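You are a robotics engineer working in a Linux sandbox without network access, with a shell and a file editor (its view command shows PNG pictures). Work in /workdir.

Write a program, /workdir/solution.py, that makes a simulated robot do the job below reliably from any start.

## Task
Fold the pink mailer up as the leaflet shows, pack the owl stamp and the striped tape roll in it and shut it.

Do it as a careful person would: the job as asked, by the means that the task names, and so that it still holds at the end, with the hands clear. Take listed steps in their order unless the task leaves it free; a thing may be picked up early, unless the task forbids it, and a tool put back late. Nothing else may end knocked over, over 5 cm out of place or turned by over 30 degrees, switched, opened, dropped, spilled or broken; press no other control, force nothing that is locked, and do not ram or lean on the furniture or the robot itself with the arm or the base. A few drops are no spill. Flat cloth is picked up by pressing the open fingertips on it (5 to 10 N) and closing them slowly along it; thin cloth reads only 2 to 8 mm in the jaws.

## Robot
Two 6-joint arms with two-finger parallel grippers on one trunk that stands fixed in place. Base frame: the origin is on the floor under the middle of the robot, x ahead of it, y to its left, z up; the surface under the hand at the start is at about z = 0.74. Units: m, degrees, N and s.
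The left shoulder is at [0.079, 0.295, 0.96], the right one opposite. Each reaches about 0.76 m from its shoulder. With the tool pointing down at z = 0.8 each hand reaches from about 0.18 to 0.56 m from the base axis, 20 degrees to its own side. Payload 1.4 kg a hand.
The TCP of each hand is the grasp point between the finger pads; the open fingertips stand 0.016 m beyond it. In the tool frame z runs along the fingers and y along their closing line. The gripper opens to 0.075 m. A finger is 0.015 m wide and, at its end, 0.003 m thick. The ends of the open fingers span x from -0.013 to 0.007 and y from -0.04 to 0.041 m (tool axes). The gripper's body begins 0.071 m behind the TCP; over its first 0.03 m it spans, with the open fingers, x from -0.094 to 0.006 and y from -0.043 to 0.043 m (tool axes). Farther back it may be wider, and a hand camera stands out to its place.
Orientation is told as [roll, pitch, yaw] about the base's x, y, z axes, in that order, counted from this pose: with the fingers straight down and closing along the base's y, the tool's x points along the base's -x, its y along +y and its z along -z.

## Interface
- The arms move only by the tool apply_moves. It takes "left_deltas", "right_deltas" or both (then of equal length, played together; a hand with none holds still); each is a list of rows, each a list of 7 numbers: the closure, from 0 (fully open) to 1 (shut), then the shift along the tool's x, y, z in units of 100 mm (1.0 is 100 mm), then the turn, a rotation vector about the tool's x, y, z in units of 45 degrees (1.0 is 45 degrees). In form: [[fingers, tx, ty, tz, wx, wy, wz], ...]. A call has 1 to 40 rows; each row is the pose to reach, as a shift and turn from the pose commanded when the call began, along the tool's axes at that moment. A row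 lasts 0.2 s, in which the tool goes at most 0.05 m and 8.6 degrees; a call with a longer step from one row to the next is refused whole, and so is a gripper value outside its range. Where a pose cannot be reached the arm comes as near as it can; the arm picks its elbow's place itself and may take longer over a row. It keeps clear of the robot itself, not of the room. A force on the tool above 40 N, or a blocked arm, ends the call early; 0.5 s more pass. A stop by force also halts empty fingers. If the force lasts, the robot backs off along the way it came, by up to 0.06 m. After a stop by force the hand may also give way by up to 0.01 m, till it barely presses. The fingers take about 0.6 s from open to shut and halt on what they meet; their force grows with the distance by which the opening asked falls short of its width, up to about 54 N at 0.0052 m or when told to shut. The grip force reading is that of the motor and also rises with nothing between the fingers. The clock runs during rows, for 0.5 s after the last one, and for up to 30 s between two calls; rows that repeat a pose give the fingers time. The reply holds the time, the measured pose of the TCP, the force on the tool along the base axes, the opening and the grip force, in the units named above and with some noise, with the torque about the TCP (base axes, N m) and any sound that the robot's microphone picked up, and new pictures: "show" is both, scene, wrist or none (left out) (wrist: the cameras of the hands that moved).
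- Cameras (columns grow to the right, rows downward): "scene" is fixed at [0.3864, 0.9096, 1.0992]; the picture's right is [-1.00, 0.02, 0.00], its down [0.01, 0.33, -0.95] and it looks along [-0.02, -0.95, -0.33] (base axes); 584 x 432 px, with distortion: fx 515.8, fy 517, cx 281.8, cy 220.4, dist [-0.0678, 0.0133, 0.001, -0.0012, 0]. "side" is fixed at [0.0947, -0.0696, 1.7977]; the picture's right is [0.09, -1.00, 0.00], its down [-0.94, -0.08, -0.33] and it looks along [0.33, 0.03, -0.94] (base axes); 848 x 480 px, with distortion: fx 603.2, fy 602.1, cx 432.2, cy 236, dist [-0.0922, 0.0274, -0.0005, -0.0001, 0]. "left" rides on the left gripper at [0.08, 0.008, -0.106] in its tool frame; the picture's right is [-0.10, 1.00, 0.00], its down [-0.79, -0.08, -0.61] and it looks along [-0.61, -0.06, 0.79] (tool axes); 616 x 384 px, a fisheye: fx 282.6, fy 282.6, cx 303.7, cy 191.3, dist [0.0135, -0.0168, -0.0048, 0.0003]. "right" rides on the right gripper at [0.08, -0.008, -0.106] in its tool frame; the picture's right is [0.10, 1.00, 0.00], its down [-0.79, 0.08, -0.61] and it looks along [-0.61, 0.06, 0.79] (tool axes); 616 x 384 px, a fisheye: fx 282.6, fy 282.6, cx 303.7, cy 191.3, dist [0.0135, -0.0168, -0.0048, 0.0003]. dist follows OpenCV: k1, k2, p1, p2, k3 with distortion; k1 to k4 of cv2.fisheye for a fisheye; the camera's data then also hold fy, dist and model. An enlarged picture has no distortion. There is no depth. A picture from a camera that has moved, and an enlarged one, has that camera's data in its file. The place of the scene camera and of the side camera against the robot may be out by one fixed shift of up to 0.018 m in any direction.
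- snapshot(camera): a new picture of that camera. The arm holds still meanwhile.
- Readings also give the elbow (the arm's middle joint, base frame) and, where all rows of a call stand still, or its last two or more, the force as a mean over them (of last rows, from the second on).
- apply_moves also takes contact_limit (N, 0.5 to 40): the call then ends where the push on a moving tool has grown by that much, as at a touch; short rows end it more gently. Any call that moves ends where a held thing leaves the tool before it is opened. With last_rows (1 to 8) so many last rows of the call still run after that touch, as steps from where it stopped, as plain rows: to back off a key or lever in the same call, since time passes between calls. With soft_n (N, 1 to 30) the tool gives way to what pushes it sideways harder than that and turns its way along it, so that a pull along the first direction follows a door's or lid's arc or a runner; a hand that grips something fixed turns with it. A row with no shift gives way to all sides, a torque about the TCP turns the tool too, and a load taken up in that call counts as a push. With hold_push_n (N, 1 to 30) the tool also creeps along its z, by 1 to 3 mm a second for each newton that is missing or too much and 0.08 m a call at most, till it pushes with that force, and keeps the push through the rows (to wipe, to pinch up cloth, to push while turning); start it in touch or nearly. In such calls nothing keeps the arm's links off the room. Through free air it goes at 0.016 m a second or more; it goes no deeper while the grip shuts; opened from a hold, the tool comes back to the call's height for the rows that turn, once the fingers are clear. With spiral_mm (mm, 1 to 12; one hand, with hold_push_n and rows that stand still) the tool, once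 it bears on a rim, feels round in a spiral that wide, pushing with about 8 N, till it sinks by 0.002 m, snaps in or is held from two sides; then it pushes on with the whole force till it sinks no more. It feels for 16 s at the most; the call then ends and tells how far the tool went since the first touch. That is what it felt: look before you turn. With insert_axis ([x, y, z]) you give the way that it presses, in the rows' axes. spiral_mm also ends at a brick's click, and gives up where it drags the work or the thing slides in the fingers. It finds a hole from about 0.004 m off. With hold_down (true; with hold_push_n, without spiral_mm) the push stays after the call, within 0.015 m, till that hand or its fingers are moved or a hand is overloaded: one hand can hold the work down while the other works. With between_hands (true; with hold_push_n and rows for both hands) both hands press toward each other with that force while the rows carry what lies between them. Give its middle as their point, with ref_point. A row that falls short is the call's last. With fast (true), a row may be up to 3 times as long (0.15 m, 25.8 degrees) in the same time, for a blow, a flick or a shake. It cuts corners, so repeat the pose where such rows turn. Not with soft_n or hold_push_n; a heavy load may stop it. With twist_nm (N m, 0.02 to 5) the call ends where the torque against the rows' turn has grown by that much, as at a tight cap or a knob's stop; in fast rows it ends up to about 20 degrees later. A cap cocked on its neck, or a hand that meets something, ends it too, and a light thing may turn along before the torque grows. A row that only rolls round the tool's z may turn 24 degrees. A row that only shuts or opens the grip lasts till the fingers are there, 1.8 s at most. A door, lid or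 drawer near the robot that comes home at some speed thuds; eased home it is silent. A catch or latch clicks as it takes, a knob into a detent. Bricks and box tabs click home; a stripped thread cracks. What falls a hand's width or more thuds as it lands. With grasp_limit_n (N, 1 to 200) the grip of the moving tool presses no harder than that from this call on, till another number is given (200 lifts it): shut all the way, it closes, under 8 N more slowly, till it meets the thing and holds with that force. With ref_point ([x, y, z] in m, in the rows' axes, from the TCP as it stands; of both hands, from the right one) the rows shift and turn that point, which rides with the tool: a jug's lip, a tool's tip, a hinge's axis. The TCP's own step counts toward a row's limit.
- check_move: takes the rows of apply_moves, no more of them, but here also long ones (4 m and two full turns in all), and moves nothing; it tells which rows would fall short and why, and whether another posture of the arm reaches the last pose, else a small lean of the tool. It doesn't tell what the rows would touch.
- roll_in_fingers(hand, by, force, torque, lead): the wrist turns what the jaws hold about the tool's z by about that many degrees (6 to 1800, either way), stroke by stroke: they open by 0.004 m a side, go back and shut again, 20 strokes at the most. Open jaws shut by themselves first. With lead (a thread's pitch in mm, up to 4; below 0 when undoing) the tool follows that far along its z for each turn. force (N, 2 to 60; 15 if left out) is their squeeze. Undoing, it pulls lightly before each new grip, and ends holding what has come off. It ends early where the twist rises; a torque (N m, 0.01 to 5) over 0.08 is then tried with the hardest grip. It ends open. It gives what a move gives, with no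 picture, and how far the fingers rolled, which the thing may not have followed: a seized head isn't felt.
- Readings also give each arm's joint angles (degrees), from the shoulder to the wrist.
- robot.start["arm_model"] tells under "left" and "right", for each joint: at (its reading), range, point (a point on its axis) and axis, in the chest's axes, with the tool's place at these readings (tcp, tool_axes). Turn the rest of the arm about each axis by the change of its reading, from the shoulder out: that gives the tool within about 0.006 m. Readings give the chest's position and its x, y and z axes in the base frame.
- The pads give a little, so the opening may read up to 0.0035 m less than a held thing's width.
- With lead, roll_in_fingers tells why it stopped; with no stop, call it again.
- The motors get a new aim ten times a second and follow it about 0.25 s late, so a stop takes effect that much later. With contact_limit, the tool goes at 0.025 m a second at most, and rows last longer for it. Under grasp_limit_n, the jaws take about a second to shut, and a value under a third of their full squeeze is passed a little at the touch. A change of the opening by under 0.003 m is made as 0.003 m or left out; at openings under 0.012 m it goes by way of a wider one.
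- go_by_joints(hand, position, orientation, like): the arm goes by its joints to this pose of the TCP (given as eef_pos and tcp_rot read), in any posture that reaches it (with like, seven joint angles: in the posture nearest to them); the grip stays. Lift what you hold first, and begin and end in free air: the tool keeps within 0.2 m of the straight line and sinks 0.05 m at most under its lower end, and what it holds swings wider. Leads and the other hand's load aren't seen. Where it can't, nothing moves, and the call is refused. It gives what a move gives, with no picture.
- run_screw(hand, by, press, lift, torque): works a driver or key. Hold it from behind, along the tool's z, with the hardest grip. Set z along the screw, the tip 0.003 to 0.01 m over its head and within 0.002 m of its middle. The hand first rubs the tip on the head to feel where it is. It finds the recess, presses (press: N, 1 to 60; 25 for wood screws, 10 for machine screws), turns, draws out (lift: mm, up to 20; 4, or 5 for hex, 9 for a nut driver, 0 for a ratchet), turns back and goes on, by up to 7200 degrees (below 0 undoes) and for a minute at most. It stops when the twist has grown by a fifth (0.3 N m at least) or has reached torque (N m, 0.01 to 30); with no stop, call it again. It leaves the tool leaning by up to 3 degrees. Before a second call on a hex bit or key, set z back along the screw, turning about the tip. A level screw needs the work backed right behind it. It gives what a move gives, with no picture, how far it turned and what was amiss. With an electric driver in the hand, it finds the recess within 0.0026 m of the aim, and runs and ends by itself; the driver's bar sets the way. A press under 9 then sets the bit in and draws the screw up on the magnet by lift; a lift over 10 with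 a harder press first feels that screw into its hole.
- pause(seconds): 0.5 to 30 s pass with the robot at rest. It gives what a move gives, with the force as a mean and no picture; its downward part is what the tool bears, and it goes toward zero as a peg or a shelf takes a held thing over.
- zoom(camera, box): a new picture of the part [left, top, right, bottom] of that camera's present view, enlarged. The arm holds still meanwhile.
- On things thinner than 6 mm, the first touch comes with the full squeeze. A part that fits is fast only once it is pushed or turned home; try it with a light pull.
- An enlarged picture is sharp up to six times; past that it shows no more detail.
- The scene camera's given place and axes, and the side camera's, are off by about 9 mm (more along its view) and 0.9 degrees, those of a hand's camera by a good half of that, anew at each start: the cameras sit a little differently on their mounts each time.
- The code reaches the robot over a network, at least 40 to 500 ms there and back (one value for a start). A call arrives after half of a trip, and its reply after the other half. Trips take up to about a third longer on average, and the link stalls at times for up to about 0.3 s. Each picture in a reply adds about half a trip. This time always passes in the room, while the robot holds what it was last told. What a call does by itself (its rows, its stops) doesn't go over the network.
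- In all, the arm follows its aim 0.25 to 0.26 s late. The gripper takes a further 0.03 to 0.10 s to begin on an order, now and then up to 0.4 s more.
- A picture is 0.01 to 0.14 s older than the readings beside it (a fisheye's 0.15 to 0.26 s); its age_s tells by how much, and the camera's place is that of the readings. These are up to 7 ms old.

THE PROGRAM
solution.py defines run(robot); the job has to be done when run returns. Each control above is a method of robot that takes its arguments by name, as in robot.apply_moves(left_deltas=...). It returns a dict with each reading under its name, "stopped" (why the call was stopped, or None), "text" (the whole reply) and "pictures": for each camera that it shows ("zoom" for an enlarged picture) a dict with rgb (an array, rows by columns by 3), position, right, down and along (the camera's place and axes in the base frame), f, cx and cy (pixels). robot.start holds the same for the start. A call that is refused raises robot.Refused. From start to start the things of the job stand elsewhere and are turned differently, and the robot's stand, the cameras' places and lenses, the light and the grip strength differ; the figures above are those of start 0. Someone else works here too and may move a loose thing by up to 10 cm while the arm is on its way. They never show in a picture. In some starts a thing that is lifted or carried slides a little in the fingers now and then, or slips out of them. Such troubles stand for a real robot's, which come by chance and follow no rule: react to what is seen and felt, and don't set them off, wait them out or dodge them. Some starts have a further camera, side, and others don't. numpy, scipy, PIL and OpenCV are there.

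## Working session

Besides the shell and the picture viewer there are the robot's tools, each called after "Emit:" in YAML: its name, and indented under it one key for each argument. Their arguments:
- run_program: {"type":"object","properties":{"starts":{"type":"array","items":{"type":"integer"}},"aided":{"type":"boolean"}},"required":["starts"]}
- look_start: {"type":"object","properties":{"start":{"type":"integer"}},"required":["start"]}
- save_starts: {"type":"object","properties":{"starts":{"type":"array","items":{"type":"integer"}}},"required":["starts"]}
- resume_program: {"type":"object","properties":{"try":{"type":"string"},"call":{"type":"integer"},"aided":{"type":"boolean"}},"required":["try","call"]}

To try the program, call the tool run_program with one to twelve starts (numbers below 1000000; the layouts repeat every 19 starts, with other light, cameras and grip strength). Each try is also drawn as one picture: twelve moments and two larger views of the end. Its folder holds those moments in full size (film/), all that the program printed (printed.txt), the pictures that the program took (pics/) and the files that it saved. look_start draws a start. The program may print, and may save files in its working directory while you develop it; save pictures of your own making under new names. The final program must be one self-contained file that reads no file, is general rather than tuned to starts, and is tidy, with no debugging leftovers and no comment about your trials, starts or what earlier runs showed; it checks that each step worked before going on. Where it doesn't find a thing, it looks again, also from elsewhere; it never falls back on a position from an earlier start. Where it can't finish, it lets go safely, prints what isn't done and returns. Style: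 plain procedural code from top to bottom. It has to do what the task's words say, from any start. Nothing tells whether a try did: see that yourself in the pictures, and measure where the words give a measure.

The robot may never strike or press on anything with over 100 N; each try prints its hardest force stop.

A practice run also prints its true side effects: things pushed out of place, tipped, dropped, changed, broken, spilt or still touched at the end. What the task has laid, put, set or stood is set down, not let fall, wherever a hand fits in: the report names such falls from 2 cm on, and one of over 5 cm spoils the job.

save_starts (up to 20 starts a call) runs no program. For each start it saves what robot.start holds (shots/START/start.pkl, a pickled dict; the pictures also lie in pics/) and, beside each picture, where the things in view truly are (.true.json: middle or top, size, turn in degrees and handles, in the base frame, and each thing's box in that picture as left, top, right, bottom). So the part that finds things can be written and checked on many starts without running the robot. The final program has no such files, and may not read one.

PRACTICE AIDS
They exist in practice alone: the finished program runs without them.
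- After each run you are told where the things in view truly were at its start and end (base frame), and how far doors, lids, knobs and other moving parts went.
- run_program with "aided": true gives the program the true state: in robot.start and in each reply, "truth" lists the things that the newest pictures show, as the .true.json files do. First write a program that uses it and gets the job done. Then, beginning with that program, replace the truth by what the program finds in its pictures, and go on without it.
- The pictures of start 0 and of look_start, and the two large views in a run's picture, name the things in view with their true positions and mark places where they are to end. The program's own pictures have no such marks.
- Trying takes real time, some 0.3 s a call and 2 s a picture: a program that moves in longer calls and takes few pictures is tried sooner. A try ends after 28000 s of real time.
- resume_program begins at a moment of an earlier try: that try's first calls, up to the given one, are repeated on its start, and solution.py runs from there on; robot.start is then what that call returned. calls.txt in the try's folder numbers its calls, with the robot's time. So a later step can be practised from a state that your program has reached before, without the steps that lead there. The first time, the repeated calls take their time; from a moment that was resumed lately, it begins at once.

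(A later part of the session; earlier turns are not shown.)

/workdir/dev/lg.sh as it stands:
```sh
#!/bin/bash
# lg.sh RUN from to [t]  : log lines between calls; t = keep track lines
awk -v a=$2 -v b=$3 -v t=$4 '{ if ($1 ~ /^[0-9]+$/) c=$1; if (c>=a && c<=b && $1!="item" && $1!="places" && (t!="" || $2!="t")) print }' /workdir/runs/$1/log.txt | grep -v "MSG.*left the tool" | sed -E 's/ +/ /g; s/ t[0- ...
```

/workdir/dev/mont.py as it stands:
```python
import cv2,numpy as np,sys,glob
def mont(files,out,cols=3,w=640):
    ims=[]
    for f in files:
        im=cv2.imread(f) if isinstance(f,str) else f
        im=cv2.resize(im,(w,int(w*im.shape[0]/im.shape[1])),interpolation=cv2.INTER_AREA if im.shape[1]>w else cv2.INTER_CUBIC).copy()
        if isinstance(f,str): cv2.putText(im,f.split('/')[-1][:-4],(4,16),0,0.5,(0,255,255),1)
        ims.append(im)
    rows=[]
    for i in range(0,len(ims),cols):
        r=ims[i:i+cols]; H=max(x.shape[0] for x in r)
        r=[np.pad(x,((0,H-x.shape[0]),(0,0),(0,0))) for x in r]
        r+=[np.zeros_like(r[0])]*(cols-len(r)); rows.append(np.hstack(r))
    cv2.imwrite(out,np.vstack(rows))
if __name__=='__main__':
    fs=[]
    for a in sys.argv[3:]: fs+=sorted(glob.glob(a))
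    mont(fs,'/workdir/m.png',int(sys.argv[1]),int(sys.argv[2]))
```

```bash
cd /workdir/dev; cat > sd.sh <<'E'
#!/bin/bash
# first side attempt of a run: sd.sh RUN [t]
f=/workdir/runs/$1/log.txt; a=$(grep "MARK fold the front ears" $f | tail -1 | cut -d' ' -f1); b=$(awk -v a=$a '$1>a && ($2=="TROUBLE" || $2=="=="){print $1; exit}' $f)
./lg.sh $1 $a $b $2 | awk '/go .*raise_ways/{p=1} p' | sed -E 's/ box [0-9-]+,[0-9-]+,[0-9-]+,0//'
E
chmod +x sd.sh; for s in 40 41; do echo "## $s"; W=210 ./sd.sh 058_start$s t; done
```

```text
## 40
 go right room 19/19 cost 8 [35 41 92 35 88 50] raise_ways right back ear -1 36 76 89.5
380 see r0.92/0.92 e[-2 -1 -0] fw:94/90
383 clamped r[90.7 56 34.3] F[-0.4 -0.1 -0.9] o2.0 g57 box 383,88,-113,1 rbe=76.5
384 raised [91 29 26] r[90.7 28 26.7] F[-0.8 2.4 -11.1] o2.0 g56 bw=87.6 rfe=94.1 rbe=77.5
388 see r0.97/0.88 sc0.98/0.96 si0.96/0.98 l0.91/0.93 e[-3 -0 -0] fw:94/89.9 bw:87/87.6 [325]
393 see r0.75/0.77 sc0.87/0.95 si0.94/0.96 l0.91/0.92 e[-4 0 -0] bw:89/87.7 [287] box 380,91,-110,2 rfe=94.9 row=0.8
 go left room 31/19 cost 7 [-16 39 112 17 50 -23] side_ways left -0.014 -1 -30 30
395 see l0.96/0.96 e[-4 -1 0] box 380,92,-110,2 rfe=95.4 rbe=78.2
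398 t [-216 -14 18] l[-214.1 -15.7 12.5] F[-0.4 -0 0.7] o0.0 g42 box 380,92,-109,2
399 t [-210 -14 34] l[-210.2 -14.5 34.3] F[0.4 0.1 0.4] o0.0 g43 box 380,92,-110,2 low=2.9 lwt=3.2 liw=23.7
400 t [-200 -14 48] l[-200.3 -13.7 49.5] F[1.2 0.4 0.2] o0.0 g42 box 380,92,-110,2 low=4.3 lwt=7.2 liw=32.9
401 t [-191 -14 66] l[-190.2 -14.5 64.8] F[0.9 -0.1 0.6] o0.0 g42 box 380,92,-110,2 low=8.9 lwt=9.7 liw=37.5
402 t [-179 -14 81] l[-177.5 -16.9 78.8] F[0.6 -0.1 1.2] o0.0 g43 box 380,92,-110,2 low=14.1 lwt=12.1 liw=41.7
403 t [-162 -14 82] l[-161.5 -10.9 83.1] F[0.6 -0 0.7] o0.0 g42 box 380,92,-110,2 low=24.6 liw=40.2
404 t [-148 -14 93] l[-148.4 -12.4 94] F[0.9 0.2 0] o0.0 g43 box 380,92,-110,2 low=33.6 lwt=11.3 liw=39.7
405 t [-132 -14 101] l[-133.2 -13.3 101.3] F[0.8 -0.2 -0] o0.0 g42 box 380,92,-109,2 low=42.7
406 t [-120 -14 98] l[-119.7 -14.1 99.1] F[0.8 -0.1 -0.6] o0.0 g42 box 380,92,-109,2 low=52.1 lwt=10.4 liw=38.8
407 t [-109 -14 94] l[-108.5 -14 94.4] F[0.9 0.2 -1.2] o0.0 g42 box 379,92,-109,2 low=61.4 lwt=9.6 liw=36.4 rfe=95.9
408 t [-98 -14 87] l[-97 -14.6 86.7] F[0.8 0.1 -0.7] o0.0 g42 box 379,92,-109,2 low=74.1 lwt=6.7 liw=29.8
409 t [-89 -14 79] l[-87.8 -14.1 82.3] F[1.4 1.1 -3] o9.9 g0 box 379,92,-109,2 lbe=88.8 low=84.3 lwt=5 liw=26.2
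410 t [-84 -14 78] l[-78.1 -17.1 76.9] F[2.2 0.3 -3.9] o13.7 g0 box 379,92,-109,2 lbe=90.1 low=90.4 lwt=9.3 liw=29.5
411 t [-79 -14 77] l[-74.5 -17.1 73.6] F[2.6 -0.1 -5.9] o19.5 g0 box 379,92,-109,2 lwt=19 liw=39.6
412 t [-76 -14 75] l[-75.6 -17.5 72.1] F[0.9 0.1 -7] o22.5 g1 box 379,92,-109,2 lwt=21.3 liw=40.6
413 t [-73 -14 72] l[-76.6 -17.2 70.2] F[-0.6 0.9 -8.6] o25.6 g1 box 379,92,-109,2 lwt=26.2 liw=42.3
414 t [-72 -14 68] l[-76.9 -17 67.8] F[-1 2.3 -10.5] o25.8 g1 box 379,92,-109,2 lbe=89.5 low=89.9 lwt=37.8
415 t [-71 -14 64] l[-73.8 -16.8 60.4] F[-0.7 1.2 -7.5] o22.8 g1 box 379,92,-109,2 lwt=74.2 liw=36.1
416 t [-72 -14 60] l[-73.7 -16.9 58.7] F[-0.3 1.7 -7.1] o19.7 g1 box 379,92,-109,2 low=89.1 lwt=83.4 liw=33.6
417 t [-73 -14 56] l[-73.5 -15.9 56] F[-0.1 2.2 -6.2] o17.2 g2 box 379,92,-109,1 low=87.4 lwt=89.9 liw=36.3
418 t [-70 -14 60] l[-72.4 -15.3 57.1] F[0.2 1.2 -3.8] o20.6 g2 box 379,92,-109,1 lfe=89.3 lbe=89 low=85.8 lwt=86.4 liw=33.6
419 t [-68 -14 67] l[-68.6 -12.3 64.9] F[0.2 0.4 -0.4] o30.7 g0 box 379,92,-109,2 lbe=88.3 low=80.8 lwt=72.2 liw=28.9
420 t [-51 -14 68] l[-53.6 -9.4 69.6] F[0.2 0.3 -0] o47.9 g0 box 379,92,-109,1 low=81.3 lwt=67.3 liw=26.5
421 t [-35 -14 72] l[-34.2 -6.6 77.6] F[0.1 0 -0] o65.7 g0 box 379,92,-109,1 low=80.4 lwt=63.5 liw=25.4
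422 t [-33 -14 56] l[-32.2 -8.7 61.6] F[0.4 0.6 -2.6] o62.9 g0 box 379,92,-109,1 low=82.8 lwt=72.2 liw=29
423 t [-36 -14 40] l[-33.5 -13.2 41.6] F[-0.1 0.9 -3] o56.8 g0 box 379,92,-109,1 lbe=89.1 low=87.3 lwt=83.6 liw=33.3
424 t [-42 -14 30] l[-39.7 -13.9 31.4] F[-0.3 1.2 -3.4] o48.2 g1 box 378,92,-109,1 low=90 lwt=92.2 liw=36.1
425 t [-50 -14 21] l[-48.8 -12.3 23.9] F[-0.2 1.6 -4.2] o39.5 g1 box 379,92,-109,1 lfe=90.2 lbe=89.7 lwt=98.9 liw=43.3
426 t [-59 -14 15] l[-60.5 -10.4 17.6] F[-0.4 1.3 -4.1] o30.0 g1 box 379,92,-109,1 liw=59
427 scrape [-64 -14 14] g6.3 l[-64 -9.6 18] F[-0.1 1.4 -3.9] o26.0 g6 box 379,92,-109,1 lbe=90.2 lwt=93.9 liw=66.8
429 scrape [-69 -14 13] g1.2 l[-69 -9 16.8] F[-0 0.7 -2.3] o21.6 g1 box 380,92,-109,2 bw=86.6 lfe=89.4 lbe=89.4 low=89.2 lwt=80.4 liw=87.6 rfe=93.4
430 scrape [-75 -14 13] g5.1 l[-74 -7.6 16.3] F[0.2 0.2 -1.7] o14.4 g5 box 380,92,-109,2 lfe=90.3 lbe=90.2 low=90.4 lwt=69.8 liw=104.4
432 scrape [-81 -14 13] g1.7 l[-80.2 -4.1 17.9] F[0.1 -0.4 -1.3] o9.7 g2 box 381,92,-109,2 lfe=89.5 lbe=89.5 low=89.7 lwt=79.5 liw=100.8 rfe=92.3
 MSG 433 ['heard: click']
433 slide 9.8 4 g1.5 l[-84.7 -6.6 9.5] F[-0.2 -0 -3.6] o9.5 g2 box 380,92,-109,2 lwt=82.4 liw=98
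438 see l0.83/0.83 sc0.88/0.90 si0.97/0.97 e[-3 -2 -0] low:90/89.6 lwt:66/82.1 liw:85/97.2 [112] box 380,93,-109,2 liw=97.2
Trying again to lock the sides: the side has sprung open
438 TROUBLE box 380,93,-109,2
## 41
 go right room 20/20 cost 6 [34 42 92 34 88 50] raise_ways right back ear -1 36 76 89.5
407 see r0.87/0.87 e[-2 -0 -0]
410 clamped r[89.8 55.6 34.7] F[-0.2 -0.1 -0.9] o2.1 g51 box 387,87,-114,2 rbe=75.9
411 raised [91 29 26] r[88.4 27.5 27.2] F[-0.9 2.8 -11.4] o2.1 g51 bw=86.4 rbe=78.1
415 see r0.87/0.80 sc0.96/0.95 si0.99/0.96 l0.97/0.97 e[-3 -0 -0] bw:86/86.4 [331] rfe=93.3
420 see r?0.00/0.52 sc0.91/0.94 si0.63/0.89 l0.99/0.99 e[-4 -2 0] bw:88/86.3 [260] box 380,95,-108,3 rfe=95.7 rbe=79.8 row=1.2
 go left room 30/20 cost 6 [-17 38 116 14 50 -22] side_ways left -0.014 -1 -30 30
422 see l0.89/0.88 e[-4 -2 0] box 380,95,-108,3
425 t [-217 -14 15] l[-215.5 -15 11.4] F[-0.4 -0.4 0.8] o0.0 g37 box 380,96,-107,3 rfe=96.3 rbe=80.3
426 t [-210 -14 34] l[-212.9 -15.7 33.3] F[0.9 0.5 0.5] o0.0 g36 box 380,96,-107,3 low=1.1 lwt=2.9 liw=22.9
427 t [-200 -14 48] l[-201.6 -14.4 49.4] F[1.9 0.9 -0.1] o0.0 g37 box 380,95,-108,3 low=2.4 lwt=7.9 liw=33.5
428 t [-191 -14 66] l[-190.3 -12.9 65.7] F[1.4 0 0.4] o0.0 g36 box 380,95,-108,3 fw=92 low=6.4 lwt=11.2 liw=40.2
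429 t [-179 -14 81] l[-175.8 -16.3 79.5] F[0.7 -0.1 1.1] o0.0 g36 box 380,95,-108,3 low=13.7 lwt=13.1 liw=43.3
430 t [-162 -14 82] l[-160.4 -11.8 83.2] F[0.6 -0.5 0.7] o0.0 g37 box 380,95,-108,3 low=25.8 lwt=11.3 liw=39.9
431 t [-148 -14 93] l[-147.4 -12.7 93.7] F[0.8 -0.6 0.4] o0.0 g37 box 380,95,-108,3 low=34.2
432 t [-132 -14 101] l[-132.4 -13.3 101.6] F[0.7 -0.3 0] o0.0 g36 box 380,96,-108,3 low=43.1
433 t [-120 -14 98] l[-120.5 -13.9 99.3] F[1 0.2 -0.9] o0.0 g36 box 380,96,-108,3 low=51.6 lwt=10 liw=38.7
434 t [-109 -14 94] l[-107.7 -14.3 93.8] F[0.7 0.1 -0.9] o0.0 g37 box 380,96,-107,3 low=61.9 lwt=9.1 liw=37.1
435 t [-98 -14 87] l[-97 -14.2 87.6] F[0.9 0.2 -1] o0.0 g37 box 380,96,-107,3 low=73.5 lwt=7.1 liw=31.3
436 t [-89 -14 79] l[-87.3 -13.6 82.1] F[1.1 1 -3] o10.1 g0 box 380,96,-107,3 low=84.1 lwt=4.9 liw=27.6
437 t [-84 -14 78] l[-78.9 -17.6 76.2] F[2.2 0.2 -3.6] o15.8 g0 box 379,96,-107,2 lbe=90.6 low=90.4 lwt=9.9 liw=30
438 t [-79 -14 77] l[-75.3 -17.9 73.5] F[2.4 0 -6] o18.6 g0 box 379,96,-107,2 lbe=91.1 lwt=15.9 liw=39.3
439 t [-76 -14 75] l[-75.2 -17.9 71.7] F[0.6 0.1 -6.8] o21.7 g0 box 379,95,-107,2 lwt=22.2 liw=40.3
440 t [-73 -14 72] l[-76.6 -18 70.2] F[-0.7 1.4 -9] o24.9 g1 box 379,95,-107,2 lwt=26.4 liw=41
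441 t [-72 -14 68] l[-75.5 -17.5 67] F[-1.2 2.3 -10] o24.9 g2 box 379,95,-107,2 lbe=89.9 lwt=42.4
442 t [-71 -14 64] l[-75.2 -17.3 63.2] F[-0.6 3 -10.4] o22.0 g0 box 379,95,-107,2 bw=85.9 low=89.1 lwt=63.8 liw=32.3
443 t [-72 -14 60] l[-74.4 -16.7 62.8] F[0.3 5.3 -13.3] o19.2 g0 box 379,95,-108,2 lwt=67.8 liw=27.8
444 t [-73 -14 56] l[-75.1 -14.6 61.9] F[1.1 8 -16.5] o19.0 g0 box 379,95,-108,1 lwt=69.3 liw=26.7
445 t [-70 -14 60] l[-73.7 -13.7 61.6] F[2.3 8.2 -16.4] o22.0 g0 box 380,95,-108,1 bw=85.4 lwt=70.6 rfe=95.7
446 t [-68 -14 67] l[-67.9 -10.1 62.5] F[1.9 3.9 -7.7] o31.0 g0 box 380,95,-108,1 low=90.4 lwt=64.8 liw=31.1
447 t [-51 -14 68] l[-52.9 -8 64.7] F[1 1.2 -2.8] o48.8 g0 box 380,95,-108,1 lbe=90.5 lwt=60.5 liw=30.2
448 t [-35 -14 72] l[-32.2 -7.8 71.4] F[-0 -0.7 0.9] o65.7 g0 box 380,95,-108,1 lbe=89.9 lwt=55.4 liw=28.7 rbe=79.8
449 t [-33 -14 56] l[-31.5 -8.2 61] F[0.3 0.7 -2.9] o62.7 g0 box 379,95,-108,1 lwt=62.3 liw=32.1
450 t [-36 -14 40] l[-34.6 -9.2 44.2] F[-0 0.8 -4.2] o56.6 g0 box 379,95,-108,1 fw=91.5 lwt=64.2 liw=50
451 t [-42 -14 30] l[-38.9 -11.6 31.3] F[-0.4 0 -2.9] o48.3 g0 box 379,95,-108,1 lwt=66.4 liw=62.8
452 t [-50 -14 21] l[-48.7 -12.1 23.7] F[-0.4 0.6 -3.9] o39.1 g0 box 379,95,-108,1 liw=77.1
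453 t [-59 -14 15] l[-60.4 -12.6 16.8] F[-0.4 1.2 -4.6] o29.8 g0 box 379,95,-108,1 liw=93.5
454 scrape [-64 -14 14] g0.3 l[-64.3 -12.4 15.6] F[0.2 0.8 -2.9] o26.6 g0 box 379,95,-108,1 lwt=64.9 liw=98.9
455 scrape [-69 -14 13] g0.6 l[-70 -11.8 15.6] F[0.3 0.9 -2.8] o19.8 g1 box 379,95,-108,1 liw=104.7
456 scrape [-75 -14 13] g0.8 l[-73 -10.6 15.9] F[-0.1 1 -3] o14.8 g1 box 379,95,-108,1 liw=109.1
457 scrape [-81 -14 13] g1.0 l[-79.3 -7.2 16.6] F[0.1 0 -1.8] o9.9 g1 box 379,95,-108,1 lfe=90 liw=114.5
460 slide 9.8 4 g5.3 l[-83.8 -10.1 20.3] F[-0.1 3.1 -9.5] o9.1 g5 box 378,96,-108,1 lwt=63.6 liw=116.1 rbe=80.3
461 slide 9.8 7 g4.6 l[-83.7 -10.3 17.2] F[-0.2 1.4 -9] o9.1 g5 box 378,96,-108,1 bw=84.9
462 slide 9.8 10 g5.4 l[-83.6 -11.1 15.3] F[-0.3 0.4 -10] o9.1 g5 box 378,96,-108,1
466 slide 9.4 4 g0.7 l[-84.3 -14 12.5] F[-0.1 0.9 -4.2] o9.9 g1 lwt=62.7 liw=116.7 rfe=96.5
471 see l0.92/0.91 sc0.86/0.93 si0.69/0.87 e[-5 -4 1] low:52/51.8 lwt:48/38.3 [133] box 377,97,-107,1 lfe=89.3 lbe=89.3 low=51.8 lwt=38.3 liw=69.7 rfe=97.7 rbe=81.4
Trying again to lock the sides: the side has sprung open
471 TROUBLE box 377,97,-107,1
```

```bash
cd /workdir/dev; for s in 056_start6 056_start0 056_start4 056_start18 058_start38 058_start42 058_start43 058_start45 058_start46 058_start47 058_start56; do echo "## $s"; W=200 ./sd.sh $s | grep -E "raise_ways|raised|clamped|bw:|side_ways|click|TROUBLE|Trying|low:|row:|MARK" | sed -E 's/ (l|r|sc|si)\??[0-9.]+\/[0-9.]+//g; s/ room [0-9\/]+//; s/\[-?[0-9]+ -?[0-9]+ -?[0-9]+ -?[0-9]+ -?[0-9]+ -?[0-9]+\]//; s/ o[0-9.]+ g[0-9]+//' | cut -c1-140 | head -11; done
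```

```text
## 056_start6
 go right cost 4  raise_ways right back ear -1 36 76 87
392 see e[13 -2 -1] bw:44/40.2 lfe:97/92.6 rbe:79/75.3
395 clamped r[89.5 54.3 35.3] F[-0.3 -0 -0.6] rbe=77.8
396 raised [91 30 27] r[88.6 28.3 26] F[0.5 0.8 -8.8] bw=83.2 rbe=78.9
 go left cost 4  side_ways left 0 -1 -30 30
 MSG 450 ['heard: click']
465 == MARK lock the sides cpu74 fw=88.4 bw=84.1 lfe=89.4 lbe=89.4 low=89.5 lwt=90.6 liw=88.7 rfe=93.1 rbe=80.3 riw=17.1
## 056_start0
 go right cost 5  raise_ways right back ear -1 36 76 87
371 see e[4 3 0] bw:45/40.8 lbe:93/88.2
374 clamped r[92.4 53.2 35.1] F[-0.4 0.2 -1.2] box 372,175,-99,1 rbe=77.3
375 raised [91 30 27] r[90.8 28.8 26.3] F[-0.1 2 -10.1] bw=81.7 rbe=78.3
 go left cost 5  side_ways left -0.014 -1 -30 30
Trying again to lock the sides: the tab has not clicked
441 TROUBLE
## 056_start4
 go right cost 3  raise_ways right back ear -1 36 76 87
361 see e[9 -2 -1] bw:46/41 lbe:92/87.9
363 clamped r[90 53.2 37.3] F[-0.2 -0.1 -0.7] rbe=76.9
364 raised [91 30 27] r[89.6 28.1 27.2] F[0.6 0.3 -8.7] bw=80.8 rbe=78.8
 go left cost 4  side_ways left 0 -1 -30 30
Trying again to lock the sides: the tab has not clicked
434 TROUBLE
## 056_start18
 go left cost 2  raise_ways left back ear -1 36 76 87
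397 see e[-3 6 1] bw:46/41.5 lfe:97/92.8 lbe:94/85.5
402 clamped l[-91.5 48.7 35.1] F[0.1 0 -1] box 421,153,-63,1 lbe=76.6
403 raised [-91 30 27] l[-90.9 26.6 25.3] F[0.2 2.2 -10.1] box 420,153,-64,1 bw=79.8 lfe=94.1 lbe=78.5
 go right cost 4  side_ways right 0 1 30 30
465 see e[-3 3 1] lfe:97/100.8 row:90/51.8 rwt:81/46.1 riw:99/66.6 lfe=100.8 rbe=88.4 row=51.8 rwt=46.1 riw=66.6
Trying again to lock the sides: the tab has not clicked
465 TROUBLE
## 058_start38
 go right cost 7  raise_ways right back ear -1 36 76 89.5
377 clamped r[90.8 55 35.3] F[-0.5 -0.2 -1.2] box 381,173,-121,2 rbe=76.6
378 raised [91 29 26] r[90.9 25.2 28.7] F[-0.5 2.1 -10.6] bw=86.6
382 see e[3 1 0] bw:86/86.6 [272]
387 see e[1 2 0] bw:87/86.6 [217] box 380,175,-120,1 rfe=94.1 rbe=77.4
392 see e[1 2 0] bw:90/86.6 [190] box 379,177,-119,4 row=1.3
 go left cost 7  side_ways left -0.014 -1 -30 30
394 see e[1 1 -1] bw:90/86.6 box 378,178,-118,4 rfe=94.9
Trying again to lock the sides: the left hand is held up
411 TROUBLE box 377,180,-117,4
## 058_start42
 go right cost 7  raise_ways right back ear -1 36 76 89.5
377 clamped r[90.8 56.6 34.9] F[-0.2 -0.1 -0.8] box 375,95,-112,1 rbe=76.2
378 raised [91 29 26] r[91.7 29.8 27.2] F[-0.6 1.8 -11.2] bw=87.4 rbe=77.5
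382 see e[6 -6 -1] fw:96/92.3 bw:87/87.4 [255]
387 see e[6 -6 -1] bw:88/87.5 [287] box 372,99,-109,1 rfe=92.5 row=0.8
 go left cost 7  side_ways left -0.014 -1 -30 30
436 see e[6 -8 -1] fw:95/91.4 low:53/52.8 lwt:48/41.1 liw:60/67.6 [125] box 369,101,-107,1 lfe=89.3 low=52.8 lwt=41.1 liw=67.6 rfe=93.7 rbe=
Trying again to lock the sides: the side has sprung open
436 TROUBLE box 369,101,-107,1
## 058_start43
 go left cost 4  raise_ways left back ear -1 36 76 89.5
347 clamped l[-90.9 54.9 36] F[0.3 0.1 -0.9] box 410,104,-68,1 lbe=76.1
348 raised [-91 29 26] l[-90.5 27.2 26.2] F[0.4 2.8 -11.3] bw=87.6 lfe=95.6
351 see e[3 -1 -0] bw:88/87.6 [211]
 go right cost 5  side_ways right -0.014 1 30 30
 MSG 393 ['heard: click']
399 see e[3 -2 -0] row:91/89.6 rwt:68/80.5 riw:88/98.8 [32] rwt=80.5 riw=98.8
Trying again to lock the sides: the side has sprung open
399 TROUBLE
## 058_start45
 go left cost 5  raise_ways left back ear -1 36 76 89.5
342 clamped l[-91.9 50.4 37.7] F[-0 0.2 0.1] box 429,156,-57,1 lbe=75.8
343 raised [-91 29 26] l[-92 23.6 23.2] F[-0.3 0.8 -8.1] fw=85 bw=88.3 lfe=101.2 lbe=75.1
346 see e[-6 4 0] bw:89/88.3 lfe:96/101.2 rbe:98/94.2 [267]
 go right cost 3  side_ways right -0.014 1 30 30
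Trying again to lock the sides: the right hand is held up
375 TROUBLE
## 058_start46
 go left cost 5  raise_ways left back ear -1 36 76 89.5
383 clamped l[-91.1 52.8 36.9] F[0.2 0.3 -1] lbe=75.8
384 raised [-91 29 26] l[-90.3 25.8 26.1] F[0.3 3.9 -12] box 394,121,-86,2 bw=86.6 lfe=92.3 lbe=74.8 low=1.8
387 see e[-4 12 2] bw:87/86.6 [220] box 394,121,-86,2
391 see e[-3 9 2] bw:90/86.5 low:0/3.3 riw:19/15.6 [157] box 394,122,-86,6 lfe=93.2 low=3.3
 go right cost 6  side_ways right -0.014 1 30 30
393 see e[-4 10 2] bw:90/86.5 low:0/3.3 riw:19/15.6 box 394,121,-86,6
Trying again to lock the sides: the right hand is held up
422 TROUBLE
## 058_start47
 go left cost 6  raise_ways left back ear -1 36 76 89.5
439 clamped l[-88.9 56 36.7] F[0.1 -0 -0.8] box 399,128,-84,1 lbe=75.5
440 raised [-91 29 26] l[-89.7 27.1 26.2] F[0.7 3.1 -11.2] bw=87.9 lfe=93.1
444 see e[-10 -1 -1] fw:92/89 bw:88/87.9 [336]
449 see e[-11 -3 -1] bw:90/88.2 lfe:94/97.2 [266] box 400,128,-84,2 lfe=97.2 lbe=76.2 low=1.3
 go right cost 6  side_ways right -0.014 1 30 30
 MSG 498 ['heard: click']
505 see e[-11 -3 -1] row:89/89.6 rwt:66/80.8 riw:85/98.5 [50] box 401,128,-85,2 lfe=93.4 lbe=77.1 riw=98.5
Trying again to lock the sides: the side has sprung open
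505 TROUBLE box 401,128,-85,2
## 058_start56
 go right cost 6  raise_ways right back ear -1 36 76 89.5
386 clamped r[91.6 54.6 35.6] F[0.2 -0.1 -0.5] box 405,143,-88,2 rbe=76.7
387 raised [91 29 26] r[89.3 28.3 26.5] F[-0.2 2.6 -10.6] box 404,144,-86,1 bw=84.6 rfe=95 rbe=78.4
391 see e[-6 4 0] bw:85/84.5 [202] box 404,144,-86,1
396 see e[-6 3 0] bw:90/83.8 [227] box 397,147,-82,6 fw=88.7 bw=83.8 rfe=96.6 rbe=79.3 row=1.9
 go left cost 5  side_ways left -0.014 -1 -30 30
398 see e[-7 2 0] bw:90/83.7 box 397,148,-82,6 rfe=97.1
 MSG 448 ['heard: click']
454 see e[-8 2 1] fw:84/89.9 bw:89/82.2 low:83/89.6 lwt:51/79.4 liw:70/99.8 [73] box 403,145,-82,7 liw=99.8
Trying again to lock the sides: the side has sprung open
454 TROUBLE box 403,145,-82,7
```

```bash
cd /workdir/dev; for s in 38 39 40 41 42 43 45 46 47 48 56; do echo -n "$s: "; awk '/MARK fold the front wall/{p=1} /TROUBLE/{if(p)exit} p' ../runs/058_start$s/log.txt | grep -E " fw=" | sed -E 's/^[0-9]+ (== )?([a-zA-Z]+).* fw=([0-9.]+).*/\2:\3/' | tr '\n' ' '; echo; done
```

```text
38: MARK:91 carried:92.6 see:91 hold:83.7 pinched:85.1 see:91.3 MARK:91.3 carried:92.6 see:91.3 hold:84 see:91.6 MARK:91.6 
39: MARK:87.8 carried:89.1 see:87.8 hold:83.3 pinched:84.8 see:88 MARK:88 see:79 
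40: MARK:89.5 carried:90.1 see:89.5 hold:83.4 pinched:83.9 see:89.8 MARK:89.8 carried:92.5 see:89.8 hold:83.1 pinched:83.9 see:90 MARK:90 
41: MARK:92.4 carried:93.3 see:92.5 hold:83.6 see:91.1 MARK:91.1 carried:91.6 hold:83.5 see:91.5 MARK:91.5 t:92 t:91.5 
42: MARK:91.8 carried:93.8 see:91.8 hold:84 see:92.1 MARK:92.1 carried:92.7 see:92.1 hold:83.5 see:92.4 MARK:92.4 t:91.9 t:91.4 
43: MARK:89.7 carried:89.2 hold:84.2 t:83.7 see:89 MARK:89 hold:84.1 see:88.4 MARK:88.4 scrape:87.9 
45: MARK:89.2 carried:89.7 see:89.2 hold:83.9 see:87.9 MARK:87.9 hold:84.2 pinched:83.6 see:85.9 MARK:85.9 raised:85 
46: MARK:89.3 carried:86.8 hold:83.7 pinched:84.7 see:87.8 MARK:87.8 hold:83.9 see:83.4 pinched:84.8 see:88.7 MARK:88.7 t:87.3 t:86.7 
47: MARK:90.3 see:89.8 hold:83 see:89.4 MARK:89.4 hold:83.9 pinched:84.7 see:89.1 MARK:89.1 
48: MARK:90 carried:95 see:90 hold:83.1 pinched:84.2 see:90.3 MARK:90.3 see:83.9 
56: MARK:92.2 carried:91.7 hold:83.3 see:89.7 MARK:89.7 hold:84.6 t:84.1 see:88 MARK:88 see:88.7 t:89.3 slide:89.8 
```

```bash
cd /workdir/dev; for s in 38 45 46; do echo "## $s"; W=170 ./sd.sh 058_start$s t | awk '/side_ways/{p=1} p' | sed -E 's/ o[0-9.]+ g[0-9]+//; s/ box [0-9-]+,[0-9-]+,[0-9-]+,/ T/' | tail -13; done
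```

```text
## 38
405 t [-148 -14 93] l[-145.8 -13 94.4] F[1.2 -0.1 -0.2] T4 low=30.8 liw=45.7 rfe=95.9
406 t [-132 -14 101] l[-132.2 -13.5 100.8] F[1.1 -0.4 -0] T4 low=38.2 liw=47.6
407 t [-120 -14 98] l[-118.9 -13.7 97.8] F[0.9 -0.6 0.1] T4 low=40.1 liw=58.8
408 t [-109 -14 94] l[-107.7 -13.8 94.1] F[1 -0.5 -0.2] T4 low=43.4 liw=68
409 t [-98 -14 87] l[-96.8 -13.7 87.6] F[0.8 -0.6 -0.4] T4 low=45.2 liw=80
410 t [-89 -14 79] l[-87.5 -13.6 80.9] F[0.8 -0.4 -1.4] T4 low=48.2 lwt=11.8 liw=91.2
411 t [-84 -14 78] l[-68 -23.4 71.8] F[0.9 -1 -0.4] T4 low=44.8 lwt=10.2 liw=111.2 rfe=96.5 rbe=78.6
Trying again to lock the sides: the left hand is held up
411 TROUBLE T4
 MSG 413 ["right hand out of reach, approached as far as the arm can: row 15 (row 15: the arm would meet the robot's body"]
 MSG 414 ["right hand out of reach, approached as far as the arm can: row 1 (row 1: the arm would meet the robot's body; "]
 MSG 415 ["right hand out of reach, approached as far as the arm can: row 1 (row 1: the arm would meet the robot's body; "]
a pose is out of reach
## 45
365 t [84 -14 78] r[79.9 -14 77.1] F[-3 0.5 -4.4] lfe=100.2 row=90.5 rwt=9.2 riw=25.2
366 t [79 -14 77] r[78.1 -14.7 74.8] F[-3.8 0.2 -7.8] lfe=100.8 rfe=93 rbe=96.5 rwt=12 riw=26
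367 t [76 -14 75] r[83.2 -15.8 70] F[-2.7 0.5 -8.8] rfe=93.8 rbe=97.6 rwt=4.7 riw=20.5
368 t [73 -14 72] r[83.8 -16 69.3] F[-1.7 1.2 -10.2]
369 t [72 -14 68] r[85 -15.7 69.7] F[-2.1 2.4 -11.9]
370 t [71 -14 64] r[83.3 -15.5 69.5] F[-3.5 4 -13.7] rwt=2.5
371 t [72 -14 60] r[83 -15.4 69] F[-5.1 6 -15.7] rfe=95.3 rbe=101.4 rwt=4.6
372 t [73 -14 56] r[81.3 -14.2 69.2] F[-6.4 8.4 -17.8] rfe=98.5 rbe=108.5 row=91 rwt=5.9
373 t [70 -14 60] r[76.1 -7.2 70] F[-7.7 8.2 -17.3] lfe=103.3 lbe=75 rfe=99 rbe=109.7 rwt=7.8
374 t [68 -14 67] r[74 -5.9 70.4] F[-8.2 6.4 -13] lfe=106.1 rfe=99.6 rbe=111.4 rwt=9.7
375 t [51 -14 68] r[66.6 -4.9 70.9] F[-9.2 5.8 -12] lfe=115.2 lbe=77.2 rfe=100.3 rbe=113.3 rwt=11.9
Trying again to lock the sides: the right hand is held up
375 TROUBLE
## 46
412 t [73 -14 72] r[78.9 -14.7 69.6] F[1.6 0.2 -7.9] rwt=18 riw=47.8
413 t [72 -14 68] r[80 -14.1 65.2] F[2.1 0.1 -8.1] row=88.8 rwt=24.8 riw=60.8
414 t [71 -14 64] r[84.8 -15.6 58] F[0.6 0 -7.5] row=80.3 rwt=60.5 riw=59.5
415 t [72 -14 60] r[79.3 -15.9 56.2] F[-0.3 0.3 -6.5] rfe=89.9 row=83 rwt=67.4 riw=56.4
416 t [73 -14 56] r[77.1 -15.8 54.9] F[-0.6 0.5 -5.2] row=85.4 rwt=71.4 riw=57
417 t [70 -14 60] r[74.5 -14.8 54.5] F[-1.1 -0.1 -3.6] riw=53.5
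418 t [68 -14 67] r[67.3 -17.1 59.8] F[0.1 -1.2 1.2] row=83.5 rwt=59.3 riw=46.5
419 t [51 -14 68] r[49.3 -13.5 72.4] F[-0.5 0.2 -0.3] row=82.5 rwt=48.7 riw=38.1
420 t [35 -14 72] r[31.3 -10.8 81.5] F[-0.9 0.8 -1.2] row=81.7 rwt=46.4 riw=34.9
421 t [33 -14 56] r[29.1 -8.6 69] F[-1.2 1.2 -4.6] row=87.6 rwt=49.1 riw=38.4
422 t [36 -14 40] r[32.7 -8.5 60.1] F[-2.4 3.4 -10.7] fw=86.7 row=89.8 rwt=49.8 riw=44.1 rlw=-2.7
Trying again to lock the sides: the right hand is held up
422 TROUBLE
```

```bash
cd /workdir/dev; W=170 ./sd.sh 058_start45 t | awk '/side_ways/{p=1} p' | sed -E 's/ o[0-9.]+ g[0-9]+//; s/ box [0-9-]+,[0-9-]+,[0-9-]+,/ T/' | head -16; ls ../runs/058_start45/v03[4-9]* ../runs/058_start45/film | sed 's/.*\///' | tr '\n' ' '; python3 mont.py 3 520 "../runs/058_start45/v0346_*" "../runs/058_start45/v035?_right*" "../runs/058_start45/film/*1[01]*"
```

```text
 go right room 21/21 cost 3 [19 60 73 20 57 3] side_ways right -0.014 1 30 30
348 see r0.91/0.91 e[-6 4 0] lfe:96/101.1 lbe:78/75 rbe:98/94.2
353 t [217 -14 16] r[216.3 -13.8 12.7] F[0 0.4 0.4]
354 t [210 -14 34] r[212.6 -13.3 33.3] F[-0.6 0 1] lfe=99.9 row=2 rwt=2.5 riw=21.6
355 t [200 -14 48] r[200.8 -11.7 52.9] F[-1.6 0.2 0.4] lfe=98.9 lbe=74.5 row=3.7 rwt=7.9 riw=33.5
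356 t [191 -14 66] r[189.7 -13.8 64.7] F[-1.1 -0.2 0.8] row=7.1 rwt=11 riw=39.3
357 t [179 -14 81] r[177.6 -18.4 76.7] F[-0.9 -0.1 1.3] row=14.6 rwt=12.2 riw=40.5
358 t [162 -14 82] r[159.9 -12.2 81.7] F[-0.7 -0.4 1.3] lfe=97.8 row=26.9 rwt=11.3 riw=38.4
359 t [148 -14 93] r[147.9 -14.1 91.8] F[-0.7 -0.3 1.1] lfe=99.3 row=36.7 rwt=10.3 riw=36.3
360 t [132 -14 101] r[131.3 -13.6 101.5] F[-0.6 -0.5 1] row=47 riw=35.8
361 t [120 -14 98] r[119.6 -13.9 102.3] F[-0.9 0.2 -0.2] row=54.6 rwt=9.5 riw=35.3
362 t [109 -14 94] r[107 -14 98] F[-1 0.5 -1.1] row=63.4 rwt=8.8 riw=34.4
363 t [98 -14 87] r[98.6 -13.4 92.2] F[-1.6 1.3 -2.4] row=72 rwt=7.5 riw=30.4
364 t [89 -14 79] r[86.6 -12 82.8] F[-1.4 1 -2.7] row=85.4 rwt=4.8 riw=24.7
365 t [84 -14 78] r[79.9 -14 77.1] F[-3 0.5 -4.4] lfe=100.2 row=90.5 rwt=9.2 riw=25.2
366 t [79 -14 77] r[78.1 -14.7 74.8] F[-3.8 0.2 -7.8] lfe=100.8 rfe=93 rbe=96.5 rwt=12 riw=26
v0346_left.jpg v0346_right.jpg v0346_scene.jpg v0348_right.jpg v0382_left.jpg v0382_right.jpg v0382_scene.jpg  film: 00_0s.png 01_36s.png 02_63s.png 03_96s.png 04_126s.png 05_186s.png 06_232s.png 07_323s.png 08_383s.png 09_554s.png 10_652s.png 11_757s.png 
```

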